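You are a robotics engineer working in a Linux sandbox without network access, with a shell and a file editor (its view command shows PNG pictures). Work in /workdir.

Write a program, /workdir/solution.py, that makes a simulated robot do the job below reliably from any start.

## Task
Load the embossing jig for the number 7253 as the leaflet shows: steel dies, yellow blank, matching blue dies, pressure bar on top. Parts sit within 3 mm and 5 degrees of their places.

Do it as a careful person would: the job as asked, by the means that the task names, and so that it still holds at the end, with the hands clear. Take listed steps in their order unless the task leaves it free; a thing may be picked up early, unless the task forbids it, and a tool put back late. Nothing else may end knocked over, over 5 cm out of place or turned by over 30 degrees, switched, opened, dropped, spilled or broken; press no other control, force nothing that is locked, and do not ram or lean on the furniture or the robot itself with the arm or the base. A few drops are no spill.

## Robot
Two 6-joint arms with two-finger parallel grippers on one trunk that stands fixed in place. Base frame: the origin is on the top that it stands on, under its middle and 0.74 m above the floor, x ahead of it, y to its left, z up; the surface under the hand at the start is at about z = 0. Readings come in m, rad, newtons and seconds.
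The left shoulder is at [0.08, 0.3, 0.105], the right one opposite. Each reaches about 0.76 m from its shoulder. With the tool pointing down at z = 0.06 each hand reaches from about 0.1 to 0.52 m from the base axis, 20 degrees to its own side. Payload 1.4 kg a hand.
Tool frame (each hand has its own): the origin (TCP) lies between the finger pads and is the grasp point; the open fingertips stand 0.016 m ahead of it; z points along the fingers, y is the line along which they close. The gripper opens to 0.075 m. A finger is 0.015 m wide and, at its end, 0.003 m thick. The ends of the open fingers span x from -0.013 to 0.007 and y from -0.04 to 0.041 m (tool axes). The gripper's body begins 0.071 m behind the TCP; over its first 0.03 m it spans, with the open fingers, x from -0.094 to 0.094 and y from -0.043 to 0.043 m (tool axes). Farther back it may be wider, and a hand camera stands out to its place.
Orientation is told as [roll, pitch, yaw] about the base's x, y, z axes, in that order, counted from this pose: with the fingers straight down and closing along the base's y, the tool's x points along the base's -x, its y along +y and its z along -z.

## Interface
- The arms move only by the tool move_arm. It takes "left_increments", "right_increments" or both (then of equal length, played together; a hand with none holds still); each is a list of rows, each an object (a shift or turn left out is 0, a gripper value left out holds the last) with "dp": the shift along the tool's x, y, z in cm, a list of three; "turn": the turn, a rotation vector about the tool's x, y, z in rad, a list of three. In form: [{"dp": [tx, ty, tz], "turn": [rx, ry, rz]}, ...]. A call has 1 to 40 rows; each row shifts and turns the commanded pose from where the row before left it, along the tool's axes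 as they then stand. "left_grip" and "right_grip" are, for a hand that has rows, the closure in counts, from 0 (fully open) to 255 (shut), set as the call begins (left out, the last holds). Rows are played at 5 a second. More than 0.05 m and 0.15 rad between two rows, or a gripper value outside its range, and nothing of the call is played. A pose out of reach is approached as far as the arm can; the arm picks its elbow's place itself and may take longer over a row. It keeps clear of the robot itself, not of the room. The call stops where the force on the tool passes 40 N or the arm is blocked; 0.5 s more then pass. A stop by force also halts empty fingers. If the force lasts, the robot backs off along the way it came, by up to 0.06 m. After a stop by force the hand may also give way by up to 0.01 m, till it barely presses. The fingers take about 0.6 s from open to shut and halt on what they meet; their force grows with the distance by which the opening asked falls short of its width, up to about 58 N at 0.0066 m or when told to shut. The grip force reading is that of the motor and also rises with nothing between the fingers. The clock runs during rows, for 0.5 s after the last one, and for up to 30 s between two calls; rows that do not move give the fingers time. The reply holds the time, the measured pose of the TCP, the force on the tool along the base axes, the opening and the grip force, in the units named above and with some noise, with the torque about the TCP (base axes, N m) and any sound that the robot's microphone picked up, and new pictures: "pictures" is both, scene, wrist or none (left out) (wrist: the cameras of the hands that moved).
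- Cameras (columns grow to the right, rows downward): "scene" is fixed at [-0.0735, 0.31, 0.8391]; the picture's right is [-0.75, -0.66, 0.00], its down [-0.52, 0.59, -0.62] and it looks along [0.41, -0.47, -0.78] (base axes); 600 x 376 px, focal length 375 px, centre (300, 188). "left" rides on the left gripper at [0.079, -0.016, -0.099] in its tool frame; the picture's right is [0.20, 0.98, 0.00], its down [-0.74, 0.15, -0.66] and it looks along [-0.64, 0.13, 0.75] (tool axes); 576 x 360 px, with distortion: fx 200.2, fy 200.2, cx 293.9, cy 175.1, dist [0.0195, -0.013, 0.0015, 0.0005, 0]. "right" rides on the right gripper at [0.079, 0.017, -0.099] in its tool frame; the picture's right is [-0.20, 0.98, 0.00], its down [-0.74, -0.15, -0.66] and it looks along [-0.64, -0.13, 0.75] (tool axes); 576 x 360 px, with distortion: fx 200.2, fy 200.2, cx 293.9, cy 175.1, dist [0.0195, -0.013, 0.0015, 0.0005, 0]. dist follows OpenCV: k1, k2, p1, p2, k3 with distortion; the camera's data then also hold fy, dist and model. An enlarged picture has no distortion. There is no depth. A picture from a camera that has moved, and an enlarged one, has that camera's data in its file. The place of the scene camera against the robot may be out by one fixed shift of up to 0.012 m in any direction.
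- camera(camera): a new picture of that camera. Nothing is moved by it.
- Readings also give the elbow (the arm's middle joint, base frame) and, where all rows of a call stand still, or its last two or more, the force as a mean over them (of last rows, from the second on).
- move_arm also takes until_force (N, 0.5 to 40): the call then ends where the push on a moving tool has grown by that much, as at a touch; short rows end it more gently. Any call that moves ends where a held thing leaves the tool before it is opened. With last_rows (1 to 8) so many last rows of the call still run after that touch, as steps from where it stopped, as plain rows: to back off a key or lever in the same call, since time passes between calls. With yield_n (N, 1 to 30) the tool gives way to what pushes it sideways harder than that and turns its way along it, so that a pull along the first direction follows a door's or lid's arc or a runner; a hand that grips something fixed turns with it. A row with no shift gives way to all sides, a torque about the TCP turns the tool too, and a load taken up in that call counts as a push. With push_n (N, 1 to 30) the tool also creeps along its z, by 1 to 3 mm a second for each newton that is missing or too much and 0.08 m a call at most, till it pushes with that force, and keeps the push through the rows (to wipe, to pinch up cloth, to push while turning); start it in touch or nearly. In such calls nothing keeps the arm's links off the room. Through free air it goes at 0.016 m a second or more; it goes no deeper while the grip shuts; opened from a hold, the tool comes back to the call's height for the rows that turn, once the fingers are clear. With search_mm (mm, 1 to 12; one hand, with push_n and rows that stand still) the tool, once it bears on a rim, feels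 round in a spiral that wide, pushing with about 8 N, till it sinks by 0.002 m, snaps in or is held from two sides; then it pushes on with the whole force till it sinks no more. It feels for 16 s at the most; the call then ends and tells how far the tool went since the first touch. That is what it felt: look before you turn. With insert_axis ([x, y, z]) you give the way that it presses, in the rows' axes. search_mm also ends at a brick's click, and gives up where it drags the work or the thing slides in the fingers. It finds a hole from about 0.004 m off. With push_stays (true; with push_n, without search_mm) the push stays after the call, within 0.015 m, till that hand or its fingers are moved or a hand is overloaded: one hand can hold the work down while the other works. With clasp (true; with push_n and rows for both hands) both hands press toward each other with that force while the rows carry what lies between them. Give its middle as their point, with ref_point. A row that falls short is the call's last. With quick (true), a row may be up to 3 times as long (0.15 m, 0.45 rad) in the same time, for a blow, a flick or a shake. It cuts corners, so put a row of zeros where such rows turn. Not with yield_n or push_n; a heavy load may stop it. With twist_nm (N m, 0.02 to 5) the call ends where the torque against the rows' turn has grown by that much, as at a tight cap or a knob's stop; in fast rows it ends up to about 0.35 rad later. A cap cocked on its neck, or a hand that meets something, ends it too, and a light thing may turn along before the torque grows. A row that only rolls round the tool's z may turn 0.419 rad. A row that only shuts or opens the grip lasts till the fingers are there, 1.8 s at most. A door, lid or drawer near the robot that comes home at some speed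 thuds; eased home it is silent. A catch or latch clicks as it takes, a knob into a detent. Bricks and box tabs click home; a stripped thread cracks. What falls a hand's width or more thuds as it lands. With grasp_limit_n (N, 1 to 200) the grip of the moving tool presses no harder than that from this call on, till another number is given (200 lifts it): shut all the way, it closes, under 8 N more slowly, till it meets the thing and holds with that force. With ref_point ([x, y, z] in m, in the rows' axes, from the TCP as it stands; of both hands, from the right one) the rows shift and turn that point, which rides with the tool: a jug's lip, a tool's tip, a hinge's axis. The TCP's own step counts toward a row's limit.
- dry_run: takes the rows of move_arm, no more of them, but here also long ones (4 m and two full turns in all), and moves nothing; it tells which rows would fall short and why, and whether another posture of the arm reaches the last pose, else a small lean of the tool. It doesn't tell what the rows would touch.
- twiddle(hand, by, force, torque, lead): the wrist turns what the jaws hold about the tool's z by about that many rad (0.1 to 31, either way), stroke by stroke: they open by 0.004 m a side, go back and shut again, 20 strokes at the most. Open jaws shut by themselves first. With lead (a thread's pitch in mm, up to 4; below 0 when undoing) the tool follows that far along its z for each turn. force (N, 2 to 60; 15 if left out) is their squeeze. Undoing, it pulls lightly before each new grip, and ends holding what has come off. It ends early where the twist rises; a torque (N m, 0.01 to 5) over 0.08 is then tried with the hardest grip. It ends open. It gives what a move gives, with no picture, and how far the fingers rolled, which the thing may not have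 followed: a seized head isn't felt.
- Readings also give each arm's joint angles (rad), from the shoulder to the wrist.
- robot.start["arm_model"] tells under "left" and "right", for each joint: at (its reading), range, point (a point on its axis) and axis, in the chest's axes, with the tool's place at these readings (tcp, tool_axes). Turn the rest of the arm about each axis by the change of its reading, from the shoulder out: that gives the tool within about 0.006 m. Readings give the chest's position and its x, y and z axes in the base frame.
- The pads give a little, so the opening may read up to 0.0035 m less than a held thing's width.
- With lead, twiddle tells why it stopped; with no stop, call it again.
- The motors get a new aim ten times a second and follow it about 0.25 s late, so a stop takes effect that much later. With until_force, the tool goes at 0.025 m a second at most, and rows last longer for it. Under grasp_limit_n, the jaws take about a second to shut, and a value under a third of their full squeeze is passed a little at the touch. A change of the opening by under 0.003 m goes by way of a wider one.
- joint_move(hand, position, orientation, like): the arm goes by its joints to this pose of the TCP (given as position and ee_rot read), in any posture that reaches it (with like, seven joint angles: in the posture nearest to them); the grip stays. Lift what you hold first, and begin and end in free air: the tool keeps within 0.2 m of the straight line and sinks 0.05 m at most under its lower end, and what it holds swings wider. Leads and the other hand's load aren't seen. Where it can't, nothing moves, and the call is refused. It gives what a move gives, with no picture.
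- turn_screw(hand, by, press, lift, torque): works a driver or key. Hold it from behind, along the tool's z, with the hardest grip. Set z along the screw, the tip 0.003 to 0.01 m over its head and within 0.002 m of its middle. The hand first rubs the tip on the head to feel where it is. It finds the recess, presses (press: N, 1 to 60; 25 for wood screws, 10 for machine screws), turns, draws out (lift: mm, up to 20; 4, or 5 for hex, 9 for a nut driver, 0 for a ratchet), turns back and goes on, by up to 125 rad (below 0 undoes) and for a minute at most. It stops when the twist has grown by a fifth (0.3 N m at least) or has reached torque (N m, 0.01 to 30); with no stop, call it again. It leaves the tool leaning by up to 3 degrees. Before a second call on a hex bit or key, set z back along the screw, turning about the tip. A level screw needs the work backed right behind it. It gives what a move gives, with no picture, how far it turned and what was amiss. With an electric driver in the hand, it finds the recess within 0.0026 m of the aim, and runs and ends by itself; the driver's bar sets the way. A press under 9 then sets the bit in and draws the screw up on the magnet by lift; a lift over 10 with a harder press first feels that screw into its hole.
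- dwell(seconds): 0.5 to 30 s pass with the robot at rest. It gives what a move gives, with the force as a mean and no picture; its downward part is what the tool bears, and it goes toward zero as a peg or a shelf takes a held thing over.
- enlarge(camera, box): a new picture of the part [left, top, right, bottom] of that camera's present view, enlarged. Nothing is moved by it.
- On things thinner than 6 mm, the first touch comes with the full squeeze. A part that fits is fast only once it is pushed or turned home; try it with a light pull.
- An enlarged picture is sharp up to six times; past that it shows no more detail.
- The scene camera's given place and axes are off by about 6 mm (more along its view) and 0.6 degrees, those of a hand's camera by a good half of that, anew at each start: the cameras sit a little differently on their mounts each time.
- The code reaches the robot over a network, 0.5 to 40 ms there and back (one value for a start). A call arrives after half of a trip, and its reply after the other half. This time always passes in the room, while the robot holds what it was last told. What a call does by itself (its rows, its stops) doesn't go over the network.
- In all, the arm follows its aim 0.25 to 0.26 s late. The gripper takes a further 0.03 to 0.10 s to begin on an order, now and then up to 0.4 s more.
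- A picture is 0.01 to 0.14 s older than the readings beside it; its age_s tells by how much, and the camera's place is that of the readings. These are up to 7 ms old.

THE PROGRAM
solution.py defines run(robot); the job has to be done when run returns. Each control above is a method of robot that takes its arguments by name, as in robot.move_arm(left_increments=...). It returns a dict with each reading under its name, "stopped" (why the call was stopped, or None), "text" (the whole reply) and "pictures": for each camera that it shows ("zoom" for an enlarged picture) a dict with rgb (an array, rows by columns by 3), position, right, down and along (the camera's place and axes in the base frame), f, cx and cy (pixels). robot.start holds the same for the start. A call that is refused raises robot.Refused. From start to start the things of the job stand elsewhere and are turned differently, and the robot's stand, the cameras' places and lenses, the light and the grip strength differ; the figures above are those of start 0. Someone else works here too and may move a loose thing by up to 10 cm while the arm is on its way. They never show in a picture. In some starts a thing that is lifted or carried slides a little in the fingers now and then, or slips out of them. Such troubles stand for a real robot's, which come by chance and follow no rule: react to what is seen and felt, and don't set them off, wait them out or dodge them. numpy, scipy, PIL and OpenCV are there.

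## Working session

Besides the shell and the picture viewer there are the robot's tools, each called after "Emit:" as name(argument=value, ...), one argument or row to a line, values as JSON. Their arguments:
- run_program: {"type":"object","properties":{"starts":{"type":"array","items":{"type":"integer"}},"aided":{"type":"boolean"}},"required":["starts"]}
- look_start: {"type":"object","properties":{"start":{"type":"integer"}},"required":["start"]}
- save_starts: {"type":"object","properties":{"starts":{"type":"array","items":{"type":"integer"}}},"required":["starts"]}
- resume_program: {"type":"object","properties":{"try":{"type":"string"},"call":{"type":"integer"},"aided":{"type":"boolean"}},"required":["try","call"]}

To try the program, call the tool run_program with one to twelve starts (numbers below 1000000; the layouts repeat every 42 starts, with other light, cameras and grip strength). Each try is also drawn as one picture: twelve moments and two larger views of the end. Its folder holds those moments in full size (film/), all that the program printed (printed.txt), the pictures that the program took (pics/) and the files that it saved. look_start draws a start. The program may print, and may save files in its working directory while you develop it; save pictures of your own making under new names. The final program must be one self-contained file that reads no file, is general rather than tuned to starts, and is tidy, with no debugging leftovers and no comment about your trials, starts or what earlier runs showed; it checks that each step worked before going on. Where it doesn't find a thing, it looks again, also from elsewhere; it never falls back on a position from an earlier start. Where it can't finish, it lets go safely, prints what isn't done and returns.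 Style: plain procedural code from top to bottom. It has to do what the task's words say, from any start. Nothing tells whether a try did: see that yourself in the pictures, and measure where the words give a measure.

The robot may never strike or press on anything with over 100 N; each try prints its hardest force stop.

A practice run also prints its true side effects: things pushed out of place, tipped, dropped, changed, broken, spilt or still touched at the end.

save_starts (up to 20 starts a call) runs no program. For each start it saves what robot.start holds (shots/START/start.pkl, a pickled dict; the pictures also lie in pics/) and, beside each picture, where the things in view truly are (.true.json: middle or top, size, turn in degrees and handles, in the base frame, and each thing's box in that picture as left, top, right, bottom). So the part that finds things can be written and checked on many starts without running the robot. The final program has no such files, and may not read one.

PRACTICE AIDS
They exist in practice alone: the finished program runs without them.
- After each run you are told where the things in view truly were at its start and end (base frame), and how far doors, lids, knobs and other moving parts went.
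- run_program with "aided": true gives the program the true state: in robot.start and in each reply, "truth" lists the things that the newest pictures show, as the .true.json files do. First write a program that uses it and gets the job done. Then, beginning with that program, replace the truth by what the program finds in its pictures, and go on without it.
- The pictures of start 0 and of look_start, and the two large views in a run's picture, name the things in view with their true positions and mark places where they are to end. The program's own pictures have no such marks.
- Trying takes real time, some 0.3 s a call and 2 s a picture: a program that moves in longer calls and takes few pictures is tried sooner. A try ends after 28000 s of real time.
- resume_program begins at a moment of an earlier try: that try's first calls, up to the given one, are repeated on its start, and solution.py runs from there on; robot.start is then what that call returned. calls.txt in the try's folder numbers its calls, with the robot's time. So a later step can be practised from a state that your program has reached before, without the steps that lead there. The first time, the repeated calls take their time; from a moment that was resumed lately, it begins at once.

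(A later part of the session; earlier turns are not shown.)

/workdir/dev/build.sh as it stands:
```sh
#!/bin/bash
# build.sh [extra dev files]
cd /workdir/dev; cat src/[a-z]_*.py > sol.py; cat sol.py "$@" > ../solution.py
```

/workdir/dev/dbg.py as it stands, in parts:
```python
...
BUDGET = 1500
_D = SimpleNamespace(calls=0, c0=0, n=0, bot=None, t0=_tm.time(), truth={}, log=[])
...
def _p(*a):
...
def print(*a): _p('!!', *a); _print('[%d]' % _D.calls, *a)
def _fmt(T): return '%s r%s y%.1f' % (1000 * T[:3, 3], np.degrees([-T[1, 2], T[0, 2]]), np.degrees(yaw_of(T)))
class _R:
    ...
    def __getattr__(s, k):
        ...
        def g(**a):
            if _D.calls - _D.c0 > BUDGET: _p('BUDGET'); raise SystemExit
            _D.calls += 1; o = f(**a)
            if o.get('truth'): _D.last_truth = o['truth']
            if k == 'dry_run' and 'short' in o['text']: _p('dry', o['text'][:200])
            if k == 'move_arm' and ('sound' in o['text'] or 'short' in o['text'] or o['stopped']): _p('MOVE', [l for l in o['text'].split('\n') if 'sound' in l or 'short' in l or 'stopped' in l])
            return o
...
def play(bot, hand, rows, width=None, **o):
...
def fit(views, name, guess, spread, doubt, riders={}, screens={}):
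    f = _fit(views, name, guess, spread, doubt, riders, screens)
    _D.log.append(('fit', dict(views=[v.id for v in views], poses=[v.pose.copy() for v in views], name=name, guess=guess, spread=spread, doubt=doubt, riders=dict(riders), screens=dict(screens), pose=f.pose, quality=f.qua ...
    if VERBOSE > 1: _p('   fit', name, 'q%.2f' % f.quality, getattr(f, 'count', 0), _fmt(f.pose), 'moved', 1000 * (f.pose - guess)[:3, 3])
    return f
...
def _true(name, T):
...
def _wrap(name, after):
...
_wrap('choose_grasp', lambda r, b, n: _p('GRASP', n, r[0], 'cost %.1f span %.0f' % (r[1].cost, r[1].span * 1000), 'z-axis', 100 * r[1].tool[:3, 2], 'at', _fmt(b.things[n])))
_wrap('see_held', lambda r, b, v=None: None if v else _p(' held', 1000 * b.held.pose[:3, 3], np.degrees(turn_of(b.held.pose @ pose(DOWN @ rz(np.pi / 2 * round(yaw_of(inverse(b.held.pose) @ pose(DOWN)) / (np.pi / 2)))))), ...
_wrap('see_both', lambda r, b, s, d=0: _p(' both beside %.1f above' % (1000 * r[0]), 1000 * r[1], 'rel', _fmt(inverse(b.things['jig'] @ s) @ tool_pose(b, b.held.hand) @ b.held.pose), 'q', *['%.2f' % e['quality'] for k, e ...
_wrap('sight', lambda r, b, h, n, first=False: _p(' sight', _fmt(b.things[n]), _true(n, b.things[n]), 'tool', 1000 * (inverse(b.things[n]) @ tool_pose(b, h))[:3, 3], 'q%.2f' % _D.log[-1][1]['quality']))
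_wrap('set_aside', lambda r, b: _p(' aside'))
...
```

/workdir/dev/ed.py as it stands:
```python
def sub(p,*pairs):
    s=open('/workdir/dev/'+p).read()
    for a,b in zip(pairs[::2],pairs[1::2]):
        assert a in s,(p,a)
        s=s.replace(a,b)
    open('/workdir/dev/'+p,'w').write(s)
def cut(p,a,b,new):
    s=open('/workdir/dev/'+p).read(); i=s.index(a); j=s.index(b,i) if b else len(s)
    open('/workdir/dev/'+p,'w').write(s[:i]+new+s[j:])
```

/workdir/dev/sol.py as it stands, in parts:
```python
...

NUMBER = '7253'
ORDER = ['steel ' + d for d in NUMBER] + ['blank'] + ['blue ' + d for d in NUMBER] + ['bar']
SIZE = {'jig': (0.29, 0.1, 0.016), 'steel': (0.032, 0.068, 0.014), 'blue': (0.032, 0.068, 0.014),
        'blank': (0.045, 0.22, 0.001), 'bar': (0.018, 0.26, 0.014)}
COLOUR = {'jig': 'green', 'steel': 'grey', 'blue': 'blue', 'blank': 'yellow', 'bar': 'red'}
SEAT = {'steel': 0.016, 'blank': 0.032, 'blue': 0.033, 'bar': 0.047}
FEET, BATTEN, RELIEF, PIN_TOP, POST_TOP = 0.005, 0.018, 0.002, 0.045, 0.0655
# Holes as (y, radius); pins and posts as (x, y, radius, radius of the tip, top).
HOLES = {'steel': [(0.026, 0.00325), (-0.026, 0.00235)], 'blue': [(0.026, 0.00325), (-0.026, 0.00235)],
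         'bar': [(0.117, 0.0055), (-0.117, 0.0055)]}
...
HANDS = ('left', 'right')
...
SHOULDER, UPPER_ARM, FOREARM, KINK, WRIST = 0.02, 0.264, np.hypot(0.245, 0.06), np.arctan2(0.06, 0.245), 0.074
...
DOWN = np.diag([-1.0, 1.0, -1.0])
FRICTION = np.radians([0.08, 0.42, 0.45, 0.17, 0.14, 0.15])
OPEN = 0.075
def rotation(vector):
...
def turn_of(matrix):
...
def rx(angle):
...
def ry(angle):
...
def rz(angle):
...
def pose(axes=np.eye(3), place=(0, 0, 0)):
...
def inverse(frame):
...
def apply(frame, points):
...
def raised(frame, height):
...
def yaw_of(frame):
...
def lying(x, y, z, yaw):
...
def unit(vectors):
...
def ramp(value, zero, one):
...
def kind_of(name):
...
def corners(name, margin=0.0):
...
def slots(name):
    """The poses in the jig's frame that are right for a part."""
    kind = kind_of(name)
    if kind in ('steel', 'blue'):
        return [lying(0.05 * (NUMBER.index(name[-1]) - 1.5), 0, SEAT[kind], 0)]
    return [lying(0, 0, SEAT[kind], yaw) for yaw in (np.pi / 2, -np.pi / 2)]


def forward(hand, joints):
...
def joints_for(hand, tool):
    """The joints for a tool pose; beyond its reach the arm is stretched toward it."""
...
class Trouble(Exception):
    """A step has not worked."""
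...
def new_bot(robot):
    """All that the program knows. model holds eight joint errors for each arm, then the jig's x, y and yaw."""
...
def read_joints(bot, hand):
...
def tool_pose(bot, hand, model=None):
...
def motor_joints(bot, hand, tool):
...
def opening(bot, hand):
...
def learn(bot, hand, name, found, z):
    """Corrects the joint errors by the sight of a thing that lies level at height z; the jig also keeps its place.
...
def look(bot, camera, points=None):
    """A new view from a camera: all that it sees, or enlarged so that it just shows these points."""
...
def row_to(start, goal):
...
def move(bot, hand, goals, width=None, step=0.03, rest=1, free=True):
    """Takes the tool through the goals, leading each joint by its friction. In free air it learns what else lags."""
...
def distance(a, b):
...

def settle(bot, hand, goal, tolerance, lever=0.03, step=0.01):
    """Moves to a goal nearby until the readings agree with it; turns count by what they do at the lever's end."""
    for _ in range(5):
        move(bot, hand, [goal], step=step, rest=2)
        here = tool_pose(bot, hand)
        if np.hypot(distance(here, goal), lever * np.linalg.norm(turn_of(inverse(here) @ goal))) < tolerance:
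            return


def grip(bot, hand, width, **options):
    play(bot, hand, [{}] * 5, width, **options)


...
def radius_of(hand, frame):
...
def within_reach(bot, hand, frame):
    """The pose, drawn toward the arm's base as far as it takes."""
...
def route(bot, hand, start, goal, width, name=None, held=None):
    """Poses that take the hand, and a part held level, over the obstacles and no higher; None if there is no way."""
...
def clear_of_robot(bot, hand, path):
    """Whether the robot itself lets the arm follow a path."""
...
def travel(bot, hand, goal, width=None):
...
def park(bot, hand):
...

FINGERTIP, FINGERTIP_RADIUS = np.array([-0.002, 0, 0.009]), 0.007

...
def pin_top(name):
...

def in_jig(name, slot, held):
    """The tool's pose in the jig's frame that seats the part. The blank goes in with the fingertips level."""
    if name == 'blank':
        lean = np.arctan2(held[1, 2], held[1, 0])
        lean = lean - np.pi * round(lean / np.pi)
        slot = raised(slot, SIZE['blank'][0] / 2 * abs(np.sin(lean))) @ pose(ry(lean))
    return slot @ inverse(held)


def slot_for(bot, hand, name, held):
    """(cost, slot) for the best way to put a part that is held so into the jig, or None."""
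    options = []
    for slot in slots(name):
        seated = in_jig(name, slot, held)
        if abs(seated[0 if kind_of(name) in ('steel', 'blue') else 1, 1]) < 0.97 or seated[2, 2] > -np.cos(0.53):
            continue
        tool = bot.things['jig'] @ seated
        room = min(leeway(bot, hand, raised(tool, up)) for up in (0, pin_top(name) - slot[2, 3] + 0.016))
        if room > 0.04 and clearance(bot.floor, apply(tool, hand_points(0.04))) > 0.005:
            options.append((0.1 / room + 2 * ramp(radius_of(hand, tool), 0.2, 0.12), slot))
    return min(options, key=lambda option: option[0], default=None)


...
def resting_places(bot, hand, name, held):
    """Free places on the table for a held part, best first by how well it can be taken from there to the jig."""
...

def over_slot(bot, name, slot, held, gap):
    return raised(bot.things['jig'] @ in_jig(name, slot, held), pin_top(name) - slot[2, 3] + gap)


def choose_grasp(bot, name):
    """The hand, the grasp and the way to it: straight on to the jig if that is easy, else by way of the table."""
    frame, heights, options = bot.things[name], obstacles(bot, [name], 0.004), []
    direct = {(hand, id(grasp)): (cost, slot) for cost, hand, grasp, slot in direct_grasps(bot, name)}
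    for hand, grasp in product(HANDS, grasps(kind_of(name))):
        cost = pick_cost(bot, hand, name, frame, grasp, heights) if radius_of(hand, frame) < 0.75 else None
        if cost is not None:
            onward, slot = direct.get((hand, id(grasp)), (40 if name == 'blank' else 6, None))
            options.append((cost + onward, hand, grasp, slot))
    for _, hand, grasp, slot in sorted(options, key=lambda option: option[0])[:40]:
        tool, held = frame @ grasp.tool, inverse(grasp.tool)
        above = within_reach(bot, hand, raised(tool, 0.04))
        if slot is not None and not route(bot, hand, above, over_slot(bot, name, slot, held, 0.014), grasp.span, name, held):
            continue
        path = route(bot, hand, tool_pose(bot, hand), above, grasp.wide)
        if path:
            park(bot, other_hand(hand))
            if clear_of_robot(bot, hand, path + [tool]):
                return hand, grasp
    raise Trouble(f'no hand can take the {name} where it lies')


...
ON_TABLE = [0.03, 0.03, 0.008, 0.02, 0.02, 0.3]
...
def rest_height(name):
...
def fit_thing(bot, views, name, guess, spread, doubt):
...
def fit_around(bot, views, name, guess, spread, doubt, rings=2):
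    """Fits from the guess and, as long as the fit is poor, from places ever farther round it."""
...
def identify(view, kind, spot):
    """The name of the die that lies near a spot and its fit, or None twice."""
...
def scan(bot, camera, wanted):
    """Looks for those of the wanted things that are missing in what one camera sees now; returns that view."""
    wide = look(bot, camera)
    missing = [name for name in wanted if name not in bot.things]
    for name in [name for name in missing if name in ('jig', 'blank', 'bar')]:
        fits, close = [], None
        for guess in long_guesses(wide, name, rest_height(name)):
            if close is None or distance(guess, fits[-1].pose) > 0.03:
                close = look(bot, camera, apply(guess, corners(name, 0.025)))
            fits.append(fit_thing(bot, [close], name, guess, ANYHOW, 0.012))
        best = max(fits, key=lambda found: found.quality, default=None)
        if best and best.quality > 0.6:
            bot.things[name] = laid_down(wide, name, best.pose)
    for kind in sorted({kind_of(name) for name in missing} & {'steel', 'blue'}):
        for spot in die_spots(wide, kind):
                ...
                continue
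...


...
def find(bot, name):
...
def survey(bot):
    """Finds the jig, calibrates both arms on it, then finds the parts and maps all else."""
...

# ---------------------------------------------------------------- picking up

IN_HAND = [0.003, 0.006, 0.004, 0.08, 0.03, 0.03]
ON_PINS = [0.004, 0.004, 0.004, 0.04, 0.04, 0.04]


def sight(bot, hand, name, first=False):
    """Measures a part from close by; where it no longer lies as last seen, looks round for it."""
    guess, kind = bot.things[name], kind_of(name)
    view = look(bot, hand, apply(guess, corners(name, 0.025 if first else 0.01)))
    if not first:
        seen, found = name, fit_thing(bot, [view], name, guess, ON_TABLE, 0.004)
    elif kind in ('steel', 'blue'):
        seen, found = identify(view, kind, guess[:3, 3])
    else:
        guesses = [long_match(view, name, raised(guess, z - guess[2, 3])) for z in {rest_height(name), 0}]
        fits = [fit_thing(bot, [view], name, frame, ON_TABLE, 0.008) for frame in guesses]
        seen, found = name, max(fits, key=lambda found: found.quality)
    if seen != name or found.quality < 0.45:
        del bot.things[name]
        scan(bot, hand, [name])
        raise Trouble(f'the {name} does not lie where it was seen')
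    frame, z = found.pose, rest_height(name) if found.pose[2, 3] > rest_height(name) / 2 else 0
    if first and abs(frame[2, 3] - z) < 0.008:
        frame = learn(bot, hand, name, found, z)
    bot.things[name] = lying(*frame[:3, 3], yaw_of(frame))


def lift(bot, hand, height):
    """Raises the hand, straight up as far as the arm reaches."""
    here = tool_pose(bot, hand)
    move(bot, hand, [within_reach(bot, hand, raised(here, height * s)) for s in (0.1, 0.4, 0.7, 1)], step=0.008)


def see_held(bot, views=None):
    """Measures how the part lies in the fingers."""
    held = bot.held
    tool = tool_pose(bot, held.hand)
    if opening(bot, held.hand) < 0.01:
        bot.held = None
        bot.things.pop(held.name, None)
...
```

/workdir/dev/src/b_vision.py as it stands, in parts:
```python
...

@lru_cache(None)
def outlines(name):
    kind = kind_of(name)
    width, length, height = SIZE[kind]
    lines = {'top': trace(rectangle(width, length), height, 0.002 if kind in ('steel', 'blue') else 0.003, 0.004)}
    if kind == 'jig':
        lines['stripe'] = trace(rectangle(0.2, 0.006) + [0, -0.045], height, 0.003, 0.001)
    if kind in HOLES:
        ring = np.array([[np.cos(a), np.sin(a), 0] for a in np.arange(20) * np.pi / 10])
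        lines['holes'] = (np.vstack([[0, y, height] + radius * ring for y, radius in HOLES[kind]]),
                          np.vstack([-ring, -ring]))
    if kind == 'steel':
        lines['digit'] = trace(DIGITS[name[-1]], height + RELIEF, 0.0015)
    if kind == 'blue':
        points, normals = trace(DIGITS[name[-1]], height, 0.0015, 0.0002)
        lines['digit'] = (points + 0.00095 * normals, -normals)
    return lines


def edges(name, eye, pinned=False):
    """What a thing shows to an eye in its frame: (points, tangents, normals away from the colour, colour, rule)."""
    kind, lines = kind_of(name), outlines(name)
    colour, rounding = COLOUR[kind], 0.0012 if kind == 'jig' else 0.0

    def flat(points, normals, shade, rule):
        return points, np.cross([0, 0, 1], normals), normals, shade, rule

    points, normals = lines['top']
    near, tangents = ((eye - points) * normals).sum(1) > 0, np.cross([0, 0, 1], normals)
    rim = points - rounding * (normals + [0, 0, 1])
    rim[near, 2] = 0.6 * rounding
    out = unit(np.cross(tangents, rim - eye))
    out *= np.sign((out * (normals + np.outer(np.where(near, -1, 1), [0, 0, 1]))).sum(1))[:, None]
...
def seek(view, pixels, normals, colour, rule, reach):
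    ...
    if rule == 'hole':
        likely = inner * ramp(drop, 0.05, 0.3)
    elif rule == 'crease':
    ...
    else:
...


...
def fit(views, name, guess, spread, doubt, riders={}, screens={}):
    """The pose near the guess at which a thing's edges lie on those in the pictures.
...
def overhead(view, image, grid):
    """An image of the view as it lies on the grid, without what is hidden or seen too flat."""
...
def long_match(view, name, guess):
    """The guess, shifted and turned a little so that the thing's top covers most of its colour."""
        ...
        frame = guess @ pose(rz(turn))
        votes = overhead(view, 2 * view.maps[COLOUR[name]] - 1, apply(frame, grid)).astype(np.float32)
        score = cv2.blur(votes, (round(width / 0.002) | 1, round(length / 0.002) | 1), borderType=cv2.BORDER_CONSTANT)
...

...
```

View /workdir/dev/o1.png

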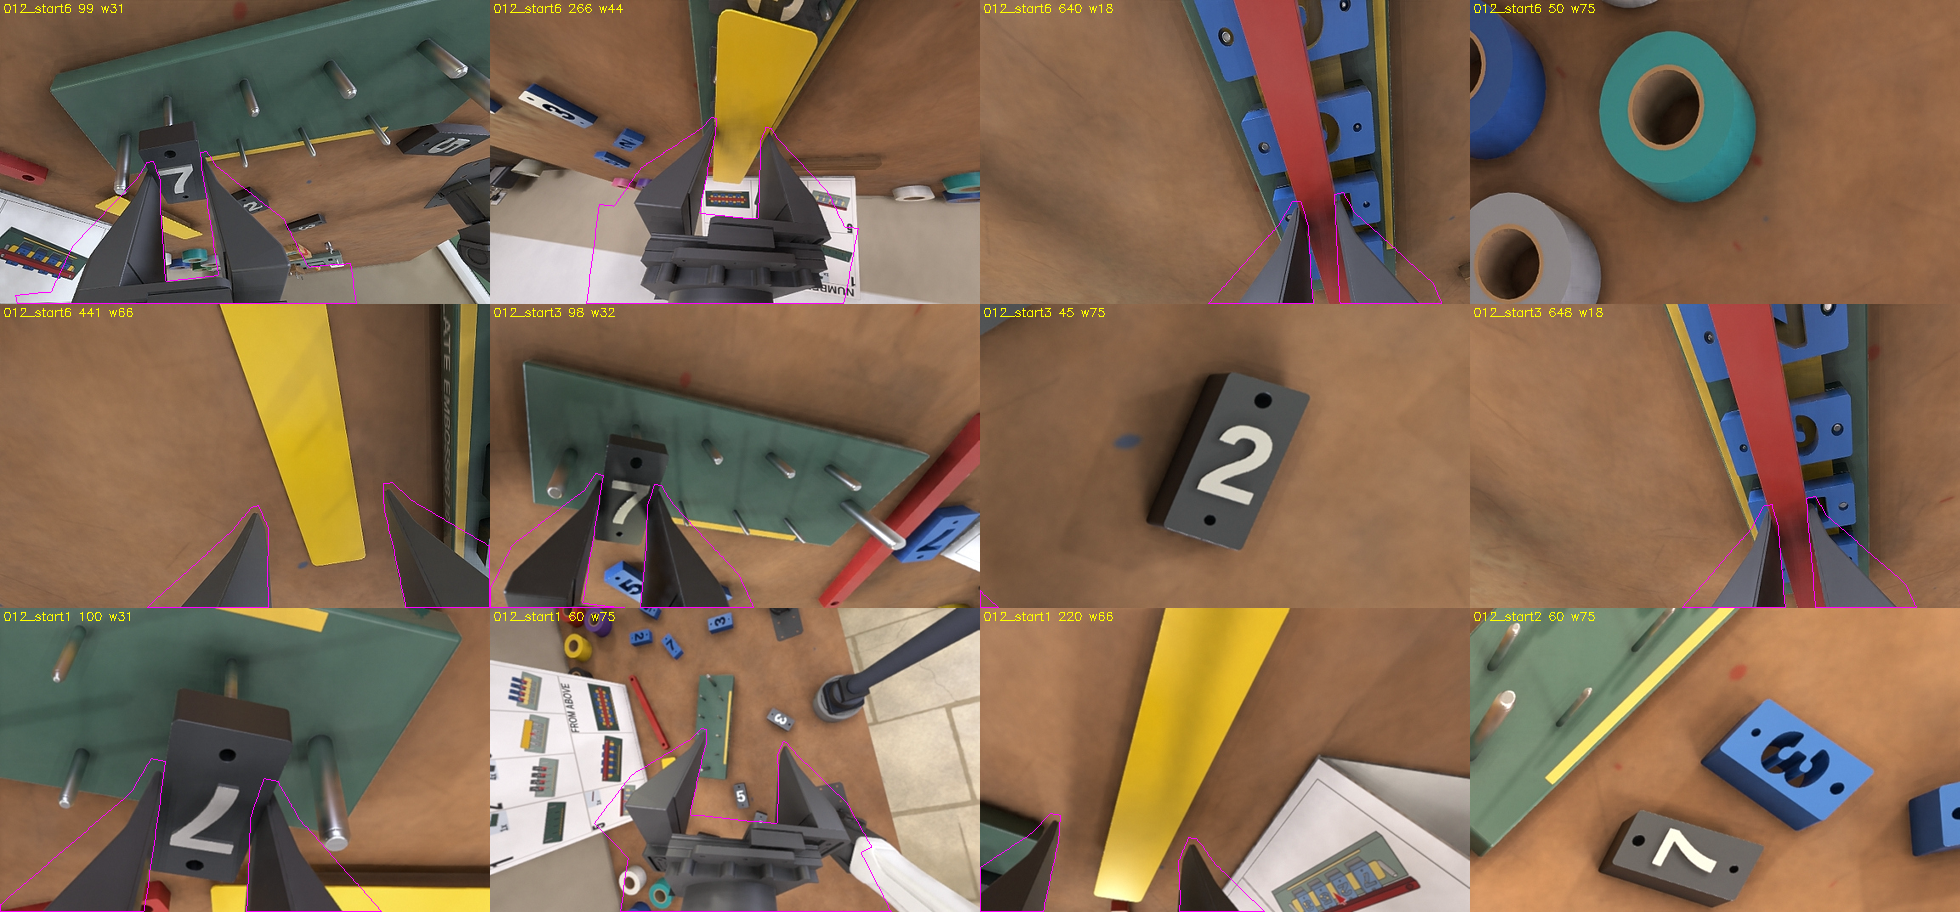

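```bash
cd /workdir/dev; cat > opt.py <<'E'
VERBOSE=1; STOP=None; BUDGET=900
import os
RESUME=open('/workdir/dev/resume.txt').read().strip() or None
def lower(bot, hand, goal, step):
    height = tool_pose(bot, hand)[2, 3] - goal[2, 3]
    for rest in np.linspace(height, 0, int(np.ceil(max(height, 0) / step)) + 1)[1:]:
        if tool_pose(bot, hand)[2, 3] - goal[2, 3] > rest + 0.0005: move(bot, hand, [raised(goal, rest)])
def insert(bot, slot):
    held = bot.held
    name, hand = held.name, held.hand
    g0 = over_slot(bot, name, slot, held.pose, 0.02)
    travel(bot, hand, raised(g0, 0.014)); arm = bot.arms[hand]
    rng = np.random.default_rng(0); pt = np.r_[held.pose[:3, 3]]
    ends = apply(held.pose, [[0, .026, 0], [0, -.026, 0]])
    def err(g): d = apply(tool_pose(bot, hand), ends) - apply(g, ends); return 1000 * np.linalg.norm(d[:, :2], axis=1).max(), 1000 * d[:, 2].mean()
    _p('radius', radius_of(hand, g0), np.degrees(read_joints(bot, hand)))
    def arc(T, dz):
        q = joints_for(hand, T); q[1] += dz / (radius_of(hand, T) - SHOULDER); return forward(hand, q)
    for trial in range(7):
        for S in (1, 2, 3):
            c0 = _D.calls
            move(bot, hand, [raised(g0, 0.016)], step=0.005)
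            g = pose(g0[:3, :3], g0[:3, 3] + np.r_[rng.normal(0, .001, 2), 0])
            lower(bot, hand, raised(g, 0.008), 0.003)
            g = pose(g0[:3, :3], g[:3, 3] + np.r_[rng.normal(0, .0005, 2), 0])
            if S == 1:
                lower(bot, hand, g, 0.002); _p('S1 %.1f z %.1f' % err(g), _D.calls - c0); continue
            lower(bot, hand, raised(g, 0.004), 0.002); es = []
            for k in range(10):
                h = tool_pose(bot, hand)[2, 3] - g[2, 3]
                aim = arc(g, -h) if S == 2 else raised(g, h)
                es.append(err(aim)[0])
                if es[-1] < 0.45: break
                move(bot, hand, [arc(g, -0.004) if S == 2 else raised(g, 0.004)])
            if S == 3: move(bot, hand, [g], step=0.002, free=False)
            else:
                q = joints_for(hand, arm.command); q1 = motor_joints(bot, hand, g)[1] + arm.trim[1] + FRICTION[1]; rows = []
                for v in np.linspace(q[1], q1, 4)[1:]:
                    q[1] = v; c = forward(hand, q); rows.append(row_to(arm.command, c)); arm.command = c
                play(bot, hand, rows + [{}]); arm.side[1] = 1
            _p('S%d %.1f z %.1f' % (S, *err(g)), _D.calls - c0, np.array(es), 'h %.1f' % (1000 * h))
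    raise SystemExit
E
python3 - <<'E'
s=open('/workdir/dev/opt.py').read()
s=s.replace("RESUME=open('/workdir/dev/resume.txt').read().strip() or None","RESUME='/workdir/runs/012_start2/state_steel2.pkl'")
open('/workdir/dev/opt.py','w').write(s)
E
sed -i 's/_sys._getframe(i).f_code.co_name for i in (1, 2, 3, 4)/_sys._getframe(i).f_code.co_name for i in (2, 3, 4, 5)/' dbg.py; ./build.sh dbg.py opt.py
```

```text
(no output)
```

Emit:
resume_program(
  try="012_start2",
  call=116,
)

```text
start 2: the program ran to its end; ended at 412 s after 221 calls; force stops 0; side effects: np lower is still touched; picture: runs/015_start2/film.png
truly, at the start (base frame, m): embossing jig middle [0.345, -0.03, 0.036], turned -90.0 degrees; plate blank middle [0.488, 0.168, 0.019], turned -99.0 degrees; pressure bar middle [0.506, -0.163, 0.007], turned 79.0 degrees; steel die middle [0.214, 0.048, 0.008], turned -68.0 degrees; steel die middle [0.294, 0.262, 0.008], turned 113.0 degrees; steel die middle [0.318, 0.177, 0.008], turned 118.0 degrees; steel die middle [0.174, 0.17, 0.008], turned 170.0 degrees; nylon die middle [0.121, -0.067, 0.007], turned -36.0 degrees; nylon die middle [0.257, -0.323, 0.007], turned 179.0 degrees; nylon die middle [0.293, -0.459, 0.007], turned 149.0 degrees; nylon die middle [0.214, -0.018, 0.007], turned 94.0 degrees; wooden batten middle [0.488, 0.168, 0.009], turned -99.0 degrees; reflective tape roll middle [0.61, 0.43, 0.013], turned -180.0 degrees; reflective tape roll middle [0.62, -0.46, 0.013], turned 180.0 degrees; reflective tape roll middle [0.71, 0.38, 0.013], turned 180.0 degrees; reflective tape roll middle [0.62, 0.55, 0.013], turned -180.0 degrees
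truly, at the end (base frame, m): embossing jig middle [0.345, -0.03, 0.036], turned -90.0 degrees; plate blank middle [0.488, 0.168, 0.019], turned -99.0 degrees; pressure bar middle [0.506, -0.163, 0.007], turned 79.0 degrees; steel die middle [0.345, 0.045, 0.029], turned -90.0 degrees; steel die middle [0.343, -0.004, 0.078], turned -90.0 degrees; steel die middle [0.318, 0.177, 0.008], turned 118.0 degrees; steel die middle [0.174, 0.17, 0.008], turned 170.0 degrees; nylon die middle [0.121, -0.067, 0.007], turned -36.0 degrees; nylon die middle [0.257, -0.323, 0.007], turned 179.0 degrees; nylon die middle [0.293, -0.459, 0.007], turned 149.0 degrees; nylon die middle [0.214, -0.018, 0.007], turned 94.0 degrees; wooden batten middle [0.488, 0.168, 0.009], turned -99.0 degrees; embossing leaflet middle [0.668, -0.01, 0.133], turned -94.0 degrees
[121] steel 2: the steel 2 does not lie where it was seen.
```

```bash
cd /workdir; grep -E 'radius|\] S[123]' runs/015_start2/dbg.txt | cut -c12- | sort -s -k1,1
```

```text
S1 0.5 z -0.3 7
S1 0.1 z 1.2 7
S1 0.7 z -1.9 9
S1 1.1 z -2.2 9
S1 0.4 z -0.3 9
S1 0.1 z -0.4 7
S1 0.3 z 0.3 8
S2 0.2 z 3.3 7 [0.4] h 5.5
S2 1.3 z 3.3 9 [1.2 0.7 0.6 0.2] h 4.0
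S2 0.5 z 2.4 9 [0.8 0.5 0.5 0.4] h 3.0
S2 0.1 z 3.6 6 [0.3] h 3.6
S2 0.3 z 1.4 5 [0.2] h 5.1
S2 0.5 z -1.5 7 [0.5 0.4] h -0.7
S2 0.9 z 2.0 6 [1.  0.3] h 4.0
S3 0.6 z 1.2 9 [0.4] h 4.2
S3 0.9 z 0.8 10 [0.4] h 3.1
S3 0.8 z 2.6 11 [0.6 0.4] h 3.1
S3 1.7 z -2.0 10 [1.2 0.5 2.  0.4] h 4.7
S3 1.0 z 0.2 8 [0.7 0. ] h 3.6
S3 0.7 z -0.0 13 [0.6 1.  1.1 0.6 0.7 0.3] h 3.0
S3 0.7 z 1.1 18 [1.1 1.  0.6 0.7 0.6 0.5 0.5 0.5 0.5 0.9] h 6.1
radius 0.41315005360742685 [-44.5  30.5  69.   72.2   3.2  47.6]
```

```bash
cd /workdir/dev; python3 - <<'E'
from ed import *
sub('src/b_vision.py',"votes = overhead(view, 2 * view.maps[COLOUR[name]] - 1, apply(frame, grid)).astype(np.float32)",
"votes = overhead(view, view.maps[COLOUR[name]] - view.maps['table'], apply(frame, grid)).astype(np.float32)",
"likely = inner * ramp(drop, 0.05, 0.3)","likely = np.maximum(inner, ramp(drop, 0.5, 1) * 0.6) * ramp(drop, 0.05, 0.3)")
sub('src/a_geometry.py',"return [lying(0, 0, SEAT[kind], yaw) for yaw in (np.pi / 2, -np.pi / 2)]",
"return [lying(0, -0.0004 if kind == 'blank' else 0, SEAT[kind], yaw) for yaw in (np.pi / 2, -np.pi / 2)]",
"0.002, 0.045, 0.0655","0.002, 0.045, 0.066")
cut('src/c_motion.py','def settle(','def grip(','''def lower(bot, hand, goal, step):
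    """Comes down on the upright through the goal step by step, so that friction keeps each joint on one side."""
    height = max(tool_pose(bot, hand)[2, 3] - goal[2, 3], 0)
    for rest in np.linspace(height, 0, int(np.ceil(height / step)) + 1)[1:]:
        if tool_pose(bot, hand)[2, 3] - goal[2, 3] > rest + 0.0005:
            move(bot, hand, [raised(goal, rest)], step=0.012)


def sink(bot, hand, goal):
    """Goes down toward the goal until it is there or rests on something, pressing only lightly."""
    lead = 0.008
    while lead < 0.015:
        height = tool_pose(bot, hand)[2, 3] - goal[2, 3]
        if height < 0.002:
            return
        move(bot, hand, [raised(goal, max(height - lead, 0.007 - lead))], step=0.003, rest=2, free=False)
        if tool_pose(bot, hand)[2, 3] - goal[2, 3] > height - 0.0015:
            lead += 0.005


def lift(bot, hand, height):
    """Raises the hand, straight up as far as the arm reaches."""
    here = tool_pose(bot, hand)
    move(bot, hand, [within_reach(bot, hand, raised(here, height * s)) for s in (0.1, 0.4, 0.7, 1)], step=0.008)


''')
cut('src/d_plan.py','@lru_cache(None)\ndef grasps','def in_jig','''@lru_cache(None)
def grasps(kind):
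    """The ways to hold a part, the plainest first: the tool's pose in the part's frame and how wide it opens.

    The blank is held off its middle, so that the camera sees its end, and the bar so that it sees a hole.
    """
    width, length, _ = SIZE[kind]
    die, shifts, found = kind in DIES, {'blank': [0.05], 'bar': [0.01]}.get(kind, [0, 0.018]), []
    for quarter, pitch, lean, skew, shift in product((1, 3, 0, 2), (0, 10, -10, 20, -20, 28, 35, 40, 44),
                                                     (0, 6, -6, 12, -12), (0, 15, -15, 30, -30), shifts):
        across, aside = quarter % 2 == 1, shift - shifts[0]
        if (not die and (skew or not across)) or (not across and (skew or aside or lean)):
            continue
        span = width / np.cos(np.radians(skew)) + 0.02 * np.tan(np.radians(abs(skew))) if across else length
        wide, slant = min(span + 0.02, OPEN), np.sin(np.radians(abs(lean)))
        low = -0.0045 - slant * span / 2 if kind == 'blank' else max(0.0035, 0.002 + slant * wide / 2)
        heading = rz(quarter * np.pi / 2)
        axes = heading @ rz(np.radians(skew)) @ rx(np.radians(lean)) @ ry(-np.radians(pitch)) @ DOWN
        tool = pose(axes, heading @ [-shift, 0, low + FINGERTIP_RADIUS] - axes @ FINGERTIP)
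        cost = ((pitch + 2) / 18) ** 2 + abs(lean) / 4 + abs(skew) / 6 + aside / 0.005 + (0 if across else 2)
        found.append(SimpleNamespace(cost=cost + 3 * (kind == 'bar' and pitch < 0), tool=tool, wide=wide,
                                     span=width if across else length,
                                     square=not (skew or aside or (lean and kind != 'blank'))))
    return sorted(found, key=lambda grasp: grasp.cost)


def tops_for(name):
    """The heights at which a part passes the tops of posts or pins on its way down."""
    return {'bar': [POST_TOP], 'blank': [POST_TOP, PIN_TOP]}.get(name, [PIN_TOP])


''')
sub('src/d_plan.py',"for up in (0, pin_top(name) - slot[2, 3] + 0.016))","for up in (0, tops_for(name)[0] - slot[2, 3] + HOVER))",
"""def over_slot(bot, name, slot, held, gap):
    return raised(bot.things['jig'] @ in_jig(name, slot, held), pin_top(name) - slot[2, 3] + gap)
""","""def over_slot(bot, name, slot, held, height=None):
    \"\"\"The tool's pose that holds the part over its slot at a height in the jig's frame, or clear of the pins.\"\"\"
    height = tops_for(name)[0] + HOVER if height is None else height
    return raised(bot.things['jig'] @ in_jig(name, slot, held), height - slot[2, 3])
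""","over_slot(bot, name, slot, held, 0.014)","over_slot(bot, name, slot, held)",
"FINGERTIP, FINGERTIP_RADIUS = np.array([-0.002, 0, 0.009]), 0.007","FINGERTIP, FINGERTIP_RADIUS, HOVER = np.array([-0.002, 0, 0.009]), 0.007, 0.016",
"""        path = route(bot, hand, tool_pose(bot, hand), above, grasp.wide)
""","""        path = route(bot, hand, tool_pose(bot, hand), viewpoint(bot, hand, name, grasp), grasp.wide)
""",
"def choose_grasp(bot, name):","""def viewpoint(bot, hand, name, grasp):
    \"\"\"A pose above a grasp from which the camera sees the whole part.\"\"\"
    tool = bot.things[name] @ grasp.tool
    if kind_of(name) in DIES:
        return within_reach(bot, hand, raised(tool, 0.04))
    tool, ahead = raised(tool, 0.07), unit(tool[:3, 0] * [1, 1, 0])
    beyond = apply(inverse(tool) @ bot.things[name], corners(name))[:, 0].max() - 0.04
    return within_reach(bot, hand, pose(tool[:3, :3], tool[:3, 3] + ahead * max(beyond, 0) / (ahead @ tool[:3, 0])))


def choose_grasp(bot, name):""",
"kind_of(name) in ('steel', 'blue')","kind_of(name) in DIES")
sub('src/a_geometry.py',"NUMBER = '7253'","NUMBER, DIES = '7253', ('steel', 'blue')","if kind in ('steel', 'blue'):","if kind in DIES:")
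sub('src/b_vision.py',"if kind in ('steel', 'blue')","if kind in DIES")
sub('src/e_job.py',"& {'steel', 'blue'})","& set(DIES))","kind_of(name) in ('steel', 'blue')","kind_of(name) in DIES")
open('src/f_run.py','w').write('''# ---------------------------------------------------------------- picking up

ON_PINS = [0.004, 0.004, 0.004, 0.04, 0.04, 0.04]
# Where a part may have got to in the fingers: shifts along the tool's x and z, and a turn about its y.
SLIDES = [(-0.008, 0, 0), (0.008, 0, 0), (0, 0.005, 0)] + [(0, 0, turn) for turn in (-0.15, 0.15, -0.3, 0.3, -0.5, 0.5)]


def sight(bot, hand, name, first=False):
    """Measures a part from close by; where it no longer lies as last seen, looks round for it."""
    guess, kind = bot.things[name], kind_of(name)
    view = look(bot, hand, apply(guess, corners(name, 0.025 if first else 0.01)))
    if not first:
        seen, found = name, fit_around(bot, [view], name, guess, ON_TABLE, 0.004, 1)
    elif kind in DIES:
        seen, found = identify(view, kind, guess[:3, 3])
    else:
        guesses = [long_match(view, name, raised(guess, z - guess[2, 3])) for z in {rest_height(name), 0}]
        fits = [fit_thing(bot, [view], name, frame, ON_TABLE, 0.008) for frame in guesses]
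        seen, found = name, max(fits, key=lambda found: found.quality)
    if seen != name or found.quality < 0.45:
        del bot.things[name]
        scan(bot, hand, [name])
        raise Trouble(f'the {name} does not lie where it was seen')
    frame, z = found.pose, rest_height(name) if found.pose[2, 3] > rest_height(name) / 2 else 0
    if first and abs(frame[2, 3] - z) < 0.008 and name != 'bar':
        frame = learn(bot, hand, name, found, z)
    bot.things[name] = lying(*frame[:3, 3], yaw_of(frame))


def squared(name, held):
    """A part's pose in the tool's frame, set square and central between the pads, and how far it may be off that."""
    axis = held[:3, abs(held[1, :2]).argmax()]
    turn = np.cross(axis * np.sign(axis[1]), [0, 1, 0]) * ([0, 0, 1] if name == 'blank' else 1)
    axes = rotation(turn) @ held[:3, :3]
    shifts, turns = [0.006, 0.0007, 0.004], [0.04 if name == 'blank' else 0.01, 0.08, 0.01]
    place = held[:3, 3] - axes[:, 1] * (held[1, 3] * axes[1, 1]) - axes[:, 0] * (held[1, 3] * axes[1, 0])
    return pose(axes, place), np.sqrt(np.square([shifts, turns]) @ axes ** 2).ravel()


def landmark(held):
    """The point of the held part, in the tool's frame, by which the camera best tells where it is."""
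    if held.name != 'bar':
        return held.pose[:3, 3]
    holes = apply(held.pose, [[0, y, SIZE['bar'][2]] for y, _ in HOLES['bar']])
    return holes[holes[:, 0].argmin()]


def check_hold(bot):
    """Gives the held part up for lost if the fingers have closed past its width."""
    held = bot.held
    if held and opening(bot, held.hand) < min(held.span, SIZE[kind_of(held.name)][0]) - 0.008:
        bot.held = None
        bot.things.pop(held.name, None)
        raise Trouble(f'the {held.name} has slipped out of the fingers')


def see_held(bot, view=None):
    """Measures how the part lies in the fingers."""
    check_hold(bot)
    held, tool = bot.held, tool_pose(bot, bot.held.hand)
    views = [view or look(bot, held.hand, apply(tool @ held.pose, corners(held.name, 0.015)))]
    if held.name == 'bar':
        hole, middle = landmark(held), held.pose[:3, 3]
        views += [look(bot, held.hand, apply(tool, [point])) for point in (hole, middle + 0.6 * (middle - hole))]
    guess, spread = squared(held.name, held.pose)
    best = fit(views, held.name, tool @ guess, spread, 0.004)
    for x, z, turn in SLIDES if best.quality < 0.6 else []:
        found = fit(views, held.name, tool @ pose(ry(turn), [x, 0, z]) @ guess, spread, 0.005)
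        best = found if found.quality > best.quality + 0.03 else best
    if best.quality < 0.35:
        raise Trouble(f'the {held.name} cannot be made out in the fingers')
    held.pose = pose(place=held.bias) @ inverse(tool) @ best.pose


def pick(bot, name):
    hand, grasp = choose_grasp(bot, name)
    planned = bot.things[name]
    travel(bot, hand, viewpoint(bot, hand, name, grasp), grasp.wide)
    sight(bot, hand, name, first=True)
    if distance(bot.things[name], planned) > 0.03 or np.cos(yaw_of(bot.things[name]) - yaw_of(planned)) < 0.98:
        raise Trouble(f'the {name} has been moved')
    bot.failed.append((name, hand, grasp))
    if kind_of(name) not in DIES:
        travel(bot, hand, within_reach(bot, hand, raised(bot.things[name] @ grasp.tool, 0.035)))
        sight(bot, hand, name)
    for height in (0.018, 0.001, 0, 0):
        goal = raised(bot.things[name] @ grasp.tool, height)
        if tool_pose(bot, hand)[2, 3] < goal[2, 3] + 0.001:
            move(bot, hand, [raised(goal, 0.008)], step=0.005)
        lower(bot, hand, goal, 0.005)
        sight(bot, hand, name)
        miss = (tool_pose(bot, hand) - bot.things[name] @ grasp.tool)[:3, 3]
        if np.linalg.norm(miss[:2]) < 0.003 and -0.003 < miss[2] < 0.0018:
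            break
    if np.linalg.norm(miss[:2]) > 0.005 or abs(miss[2]) > 0.004:
        raise Trouble(f'the fingers have not got down beside the {name}')
    in_tool = inverse(tool_pose(bot, hand)) @ bot.things[name]
    grip(bot, hand, 0.0, grasp_limit_n=30 if name == 'blank' else 200)
    if not grasp.span - 0.006 < opening(bot, hand) < grasp.wide - 0.002:
        grip(bot, hand, grasp.wide)
        raise Trouble(f'the fingers have missed the {name}')
    bot.held = SimpleNamespace(name=name, hand=hand, pose=squared(name, in_tool)[0], span=grasp.span, bias=np.zeros(3))
    lift(bot, hand, 0.028)
    see_held(bot)
    bot.failed.pop()


# ---------------------------------------------------------------- putting down

# Offsets, along the tool's x and y and in units of the part's play, for one attempt on the pins after another.
ATTEMPTS = [(0, 0), (0, 0), (1, 0), (-1, 0), (0, 0), (0, 0.8), (0, -0.8), (2, 0), (-2, 0)]


def let_go(bot, extra):
    """Opens the fingers by a little and takes them up and away."""
    held = bot.held
    move(bot, held.hand, [raised(tool_pose(bot, held.hand), -0.0005)], free=False)
    bot.things[held.name] = tool_pose(bot, held.hand) @ held.pose
    grip(bot, held.hand, opening(bot, held.hand) + extra)
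    bot.held = None
    lift(bot, held.hand, 0.035)


def set_aside(bot):
    """Puts the held part on a free place of the table from which it can go on to the jig."""
    held, refused = bot.held, []
    for place in resting_places(bot, held.hand, held.name, held.pose)[:200]:
        if len(refused) > 5:
            break
        if any(distance(place, other) < 0.06 for other in refused):
            continue
        path = route(bot, held.hand, tool_pose(bot, held.hand), raised(place @ inverse(held.pose), 0.035), held.span,
                     held.name, held.pose)
        refused.append(place)
        if not path or not clear_of_robot(bot, held.hand, path + [place @ inverse(held.pose)]):
            continue
        travel(bot, held.hand, path[-1])
        see_held(bot)
        lower(bot, held.hand, raised(place @ inverse(held.pose), 0.01), 0.009)
        sink(bot, held.hand, raised(place @ inverse(held.pose), -0.008))
        if (tool_pose(bot, held.hand) @ held.pose)[2, 3] > 0.01:
            lift(bot, held.hand, 0.03)
            continue
        let_go(bot, 0.016)
        frame = bot.things[held.name]
        bot.things[held.name] = lying(*frame[:2, 3], 0, yaw_of(frame))
        return
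    raise Trouble(f'there is no free place for the {held.name}')


def see_work(bot, hand, name, frame, doubt):
    """Measures the jig, with a part at this pose on or over it; returns the view of the part."""
    views = [look(bot, hand, apply(frame, corners(name, 0.018))),
             look(bot, hand, apply(bot.things['jig'], corners('jig', 0.015)))]
    bot.things[name] = frame
    found = fit_around(bot, views, 'jig', bot.things['jig'], [0.015, 0.015, 0.006, 0.02, 0.02, 0.04], doubt)
    if found.quality < 0.45:
        del bot.things['jig']
        raise Trouble('the jig does not stand where it was seen')
    bot.things['jig'] = learn(bot, hand, 'jig', found, FEET) if doubt > 0.005 else found.pose
    views[0].pose = tool_pose(bot, hand) @ bot.arms[hand].mount
    return views[0]


def ends_in_jig(bot, name, frame):
    """Where the holes of a part at this pose, or the ends of the blank, lie in the jig's frame."""
    ends = [[0, y, 0] for y, _ in HOLES.get(kind_of(name), [(0.1, 0), (-0.1, 0)])]
    return apply(inverse(bot.things['jig']) @ frame, ends)


def see_both(bot, doubt=0.004):
    """Measures the jig and the held part; returns the heights of the part's ends in the jig's frame."""
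    check_hold(bot)
    held = bot.held
    see_held(bot, see_work(bot, held.hand, held.name, tool_pose(bot, held.hand) @ held.pose, doubt))
    return ends_in_jig(bot, held.name, tool_pose(bot, held.hand) @ held.pose)[:, 2]


def pass_tops(bot, slot, top):
    """Steers the held part by sight past the tops of the pins or posts at this height.

    Where it comes to rest on them, their height tells by how much the camera misjudges its distance.
    """
    held = bot.held
    name, hand, play_of = held.name, held.hand, [0.0011 if kind_of(held.name) in DIES else 0.0022, 0.0011]
    for attempt in ATTEMPTS:
        offset = pose(place=tool_pose(bot, hand)[:3, :2] @ np.multiply(attempt, play_of) * [1, 1, 0])
        lower(bot, hand, offset @ over_slot(bot, name, slot, held.pose, top + 0.008), 0.003)
        see_both(bot)
        lower(bot, hand, offset @ over_slot(bot, name, slot, held.pose, top + 0.002), 0.002)
        move(bot, hand, [offset @ over_slot(bot, name, slot, held.pose, top - 0.008)], step=0.002, rest=2, free=False)
        height = see_both(bot).max()
        if height < top - 0.0035:
            return
        if name != 'blank' and height < top + 0.005:
            ray = landmark(held) - bot.arms[hand].mount[:3, 3]
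            shift = 0.8 * (top - 0.0003 - height) * ray / (tool_pose(bot, hand)[2, :3] @ ray)
            held.bias, held.pose = held.bias + shift, pose(place=shift) @ held.pose
        lift(bot, hand, top + HOVER - height)
    raise Trouble(f'the {name} does not find its way over the pins')


def insert(bot, slot):
    """Brings the held part over its pins, lowers it to its seat and lets go."""
    held = bot.held
    travel(bot, held.hand, over_slot(bot, held.name, slot, held.pose))
    see_both(bot, 0.012)
    if slot_for(bot, held.hand, held.name, held.pose, 0.01) is None:
        raise Trouble(f'the {held.name} has turned too far in the fingers')
    for top in tops_for(held.name):
        pass_tops(bot, slot, top)
    for _ in range(3):
        sink(bot, held.hand, over_slot(bot, held.name, slot, held.pose, slot[2, 3] - 0.001))
        if see_both(bot).mean() < slot[2, 3] + 0.003:
            return let_go(bot, 0.007)
        move(bot, held.hand, [raised(tool_pose(bot, held.hand), 0.003)], step=0.002, free=False)
    raise Trouble(f'the {held.name} sticks on the pins')


def check_seat(bot, hand, name, slot):
    """Notes the part as loaded if it is seen to sit in its place."""
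    view = see_work(bot, hand, name, bot.things['jig'] @ slot, 0.004)
    found = fit_thing(bot, [view], name, bot.things[name], ON_PINS, 0.006)
    off = ends_in_jig(bot, name, found.pose) - ends_in_jig(bot, name, bot.things['jig'] @ slot)
    if found.quality < 0.35 or abs(off).max() > (0.0035 if kind_of(name) in DIES else 0.007):
        bot.things[name] = found.pose
        raise Trouble(f'the {name} does not sit in its place')
    bot.loaded[name] = slot
    del bot.things[name]


# ---------------------------------------------------------------- the job

def back_off(bot):
    """After a trouble: takes a hand that is low up and away, and looks for a part that it has lost."""
    for hand in HANDS:
        if not bot.arms[hand].parked and tool_pose(bot, hand)[2, 3] < 0.085:
            lift(bot, hand, min(0.105 - tool_pose(bot, hand)[2, 3], 0.06))
    check_hold(bot)


def load(bot, name):
    """Takes one part to its place in the jig, beginning anew after each trouble."""
    troubled = False
    for _ in range(14):
        try:
            if troubled:
                troubled = False
                back_off(bot)
            find(bot, 'jig')
            if not bot.held:
                find(bot, name)
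                pick(bot, name)
            hand = bot.held.hand
            place = slot_for(bot, hand, name, bot.held.pose)
            if place is None:
                set_aside(bot)
                continue
            insert(bot, place[1])
            check_seat(bot, hand, name, place[1])
            return True
        except (Trouble, bot.robot.Refused) as trouble:
            print(f'{name}: {trouble}.')
            troubled = True
    return False


def run(robot):
    bot = new_bot(robot)
    survey(bot)
    for name in ORDER:
        if not load(bot, name):
            break
    for hand in HANDS:
        park(bot, hand)
    missing = [name for name in ORDER if name not in bot.loaded]
    print('Not done: ' + ', '.join(missing) + '.' if missing else 'The jig is loaded.')
''')
sub('src/d_plan.py',"def slot_for(bot, hand, name, held):","def slot_for(bot, hand, name, held, spare=0.04):","if room > 0.04 and","if room > spare and")
sub('dbg.py',"_wrap('see_held', lambda r, b, v=None: None if v else","_wrap('see_held', lambda r, b, v=None: None if v is not None else")
cut('dbg.py',"_wrap('see_both'","_wrap('sight'","""def _both(r, b, d=0):
    T = inverse(b.things['jig']) @ tool_pose(b, b.held.hand) @ b.held.pose
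    s = min(slots(b.held.name), key=lambda s: np.linalg.norm(s[:2, :2] - T[:2, :2])); fs = [e for k, e in _D.log[-60:] if k == 'fit' and e['views'][0] >= _D.calls - 3]
    _p(' both z', 1000 * r, 'rel', _fmt(inverse(s) @ T), 'q', *['%.2f' % max(e['quality'] for e in fs if e['name'] == n) for n in ('jig', b.held.name)], 'Fz %.0f' % b.reading[b.held.hand + '_contact_force'][2], 'in', 1000 * b.held.pose[:3, 3], _true(b.held.name, tool_pose(b, b.held.hand) @ b.held.pose))
_wrap('see_both', _both)
""")
sub('dbg.py',"_p('MOVE', [l","_p('MOVE', o['stopped'], [l")
E
echo "VERBOSE=1; STOP=None; BUDGET=900" > opt.py; ./build.sh dbg.py opt.py; python3 - <<'E'
import sys; sys.path.insert(0,'/workdir/dev')
from sol import *
np.set_printoptions(precision=1,suppress=True)
for g in grasps('bar'):
    h=inverse(g.tool)
    if abs(h[1,2])<0.01 and h[1,0]>0:
        p=landmark(SimpleNamespace(name='bar',pose=h)); r=p-[0.079,0,-0.099]
        print('cost %.1f'%g.cost, 1000*h[:3,3], 1000*p, np.degrees(np.arctan2(-r[0],r[2])).round(1))
h=inverse(grasps('blank')[0].tool); print(1000*h[:3,3]); a,s=squared('blank',pose(rz(.03)@rx(.05),[0,.002,0])@h); print(1000*a[:3,3],np.degrees(turn_of(a@inverse(h))),1000*s)
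h=inverse(grasps('steel')[0].tool); print(1000*h[:3,3]); a,s=squared('steel 7',pose(rz(.3)@rx(.05),[0,.002,0])@h); print(1000*a[:3,3],np.degrees(turn_of(a@inverse(h))),1000*s)
E
```

```text
cost 0.0 [-12.    0.   19.5] [-129.     0.     5.5] 63.3
cost 0.4 [-10.    0.   21.1] [-127.7    0.    27.6] 58.5
cost 1.5 [-7.8  0.  22.3] [-122.5    0.    49.1] 53.7
cost 2.8 [-5.9  0.  23. ] [-115.8    0.    65.5] 49.8
cost 3.2 [-13.7  -0.   17.6] [-126.5    0.   -16.5] 68.1
cost 4.0 [-15.    0.   15.4] [-120.1    0.   -37.7] 72.9
cost 4.2 [-4.2  0.  23.3] [-108.    0.   79.] 46.4
cost 5.4 [-2.9 -0.  23.5] [-101.5    0.    88. ] 44.0
cost 6.5 [-1.9  0.  23.5] [-95.8   0.   94.7] 42.1
[-52.    0.   11.5]
[-52.   -0.   11.5] [2.9 0.  0. ] [ 0.7  6.   4.  79.9 40.  10.8]
[-2.   0.  19.5]
[-1.6  0.  19.5] [0.  0.4 0.3] [ 0.7  6.   4.  80.  10.  10. ]
```

```bash
cd /workdir/dev; python3 - <<'E'
from ed import *
sub('src/f_run.py',"""    place = held[:3, 3] - axes[:, 1] * (held[1, 3] * axes[1, 1]) - axes[:, 0] * (held[1, 3] * axes[1, 0])
    return pose(axes, place),""","""    return pose(axes, held[:3, 3] * [1, 0, 1]),""")
sub('src/d_plan.py',"'bar': [0.01]}","'bar': [-0.004]}","cost=cost + 3 * (kind == 'bar' and pitch < 0)","cost=cost + (kind == 'bar') * 3 * ramp(pitch, 10, -10)",
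"and the bar so that it sees a hole.","and the bar tilted so that it sees a hole.")
E
./build.sh dbg.py opt.py
```

```text
(no output)
```

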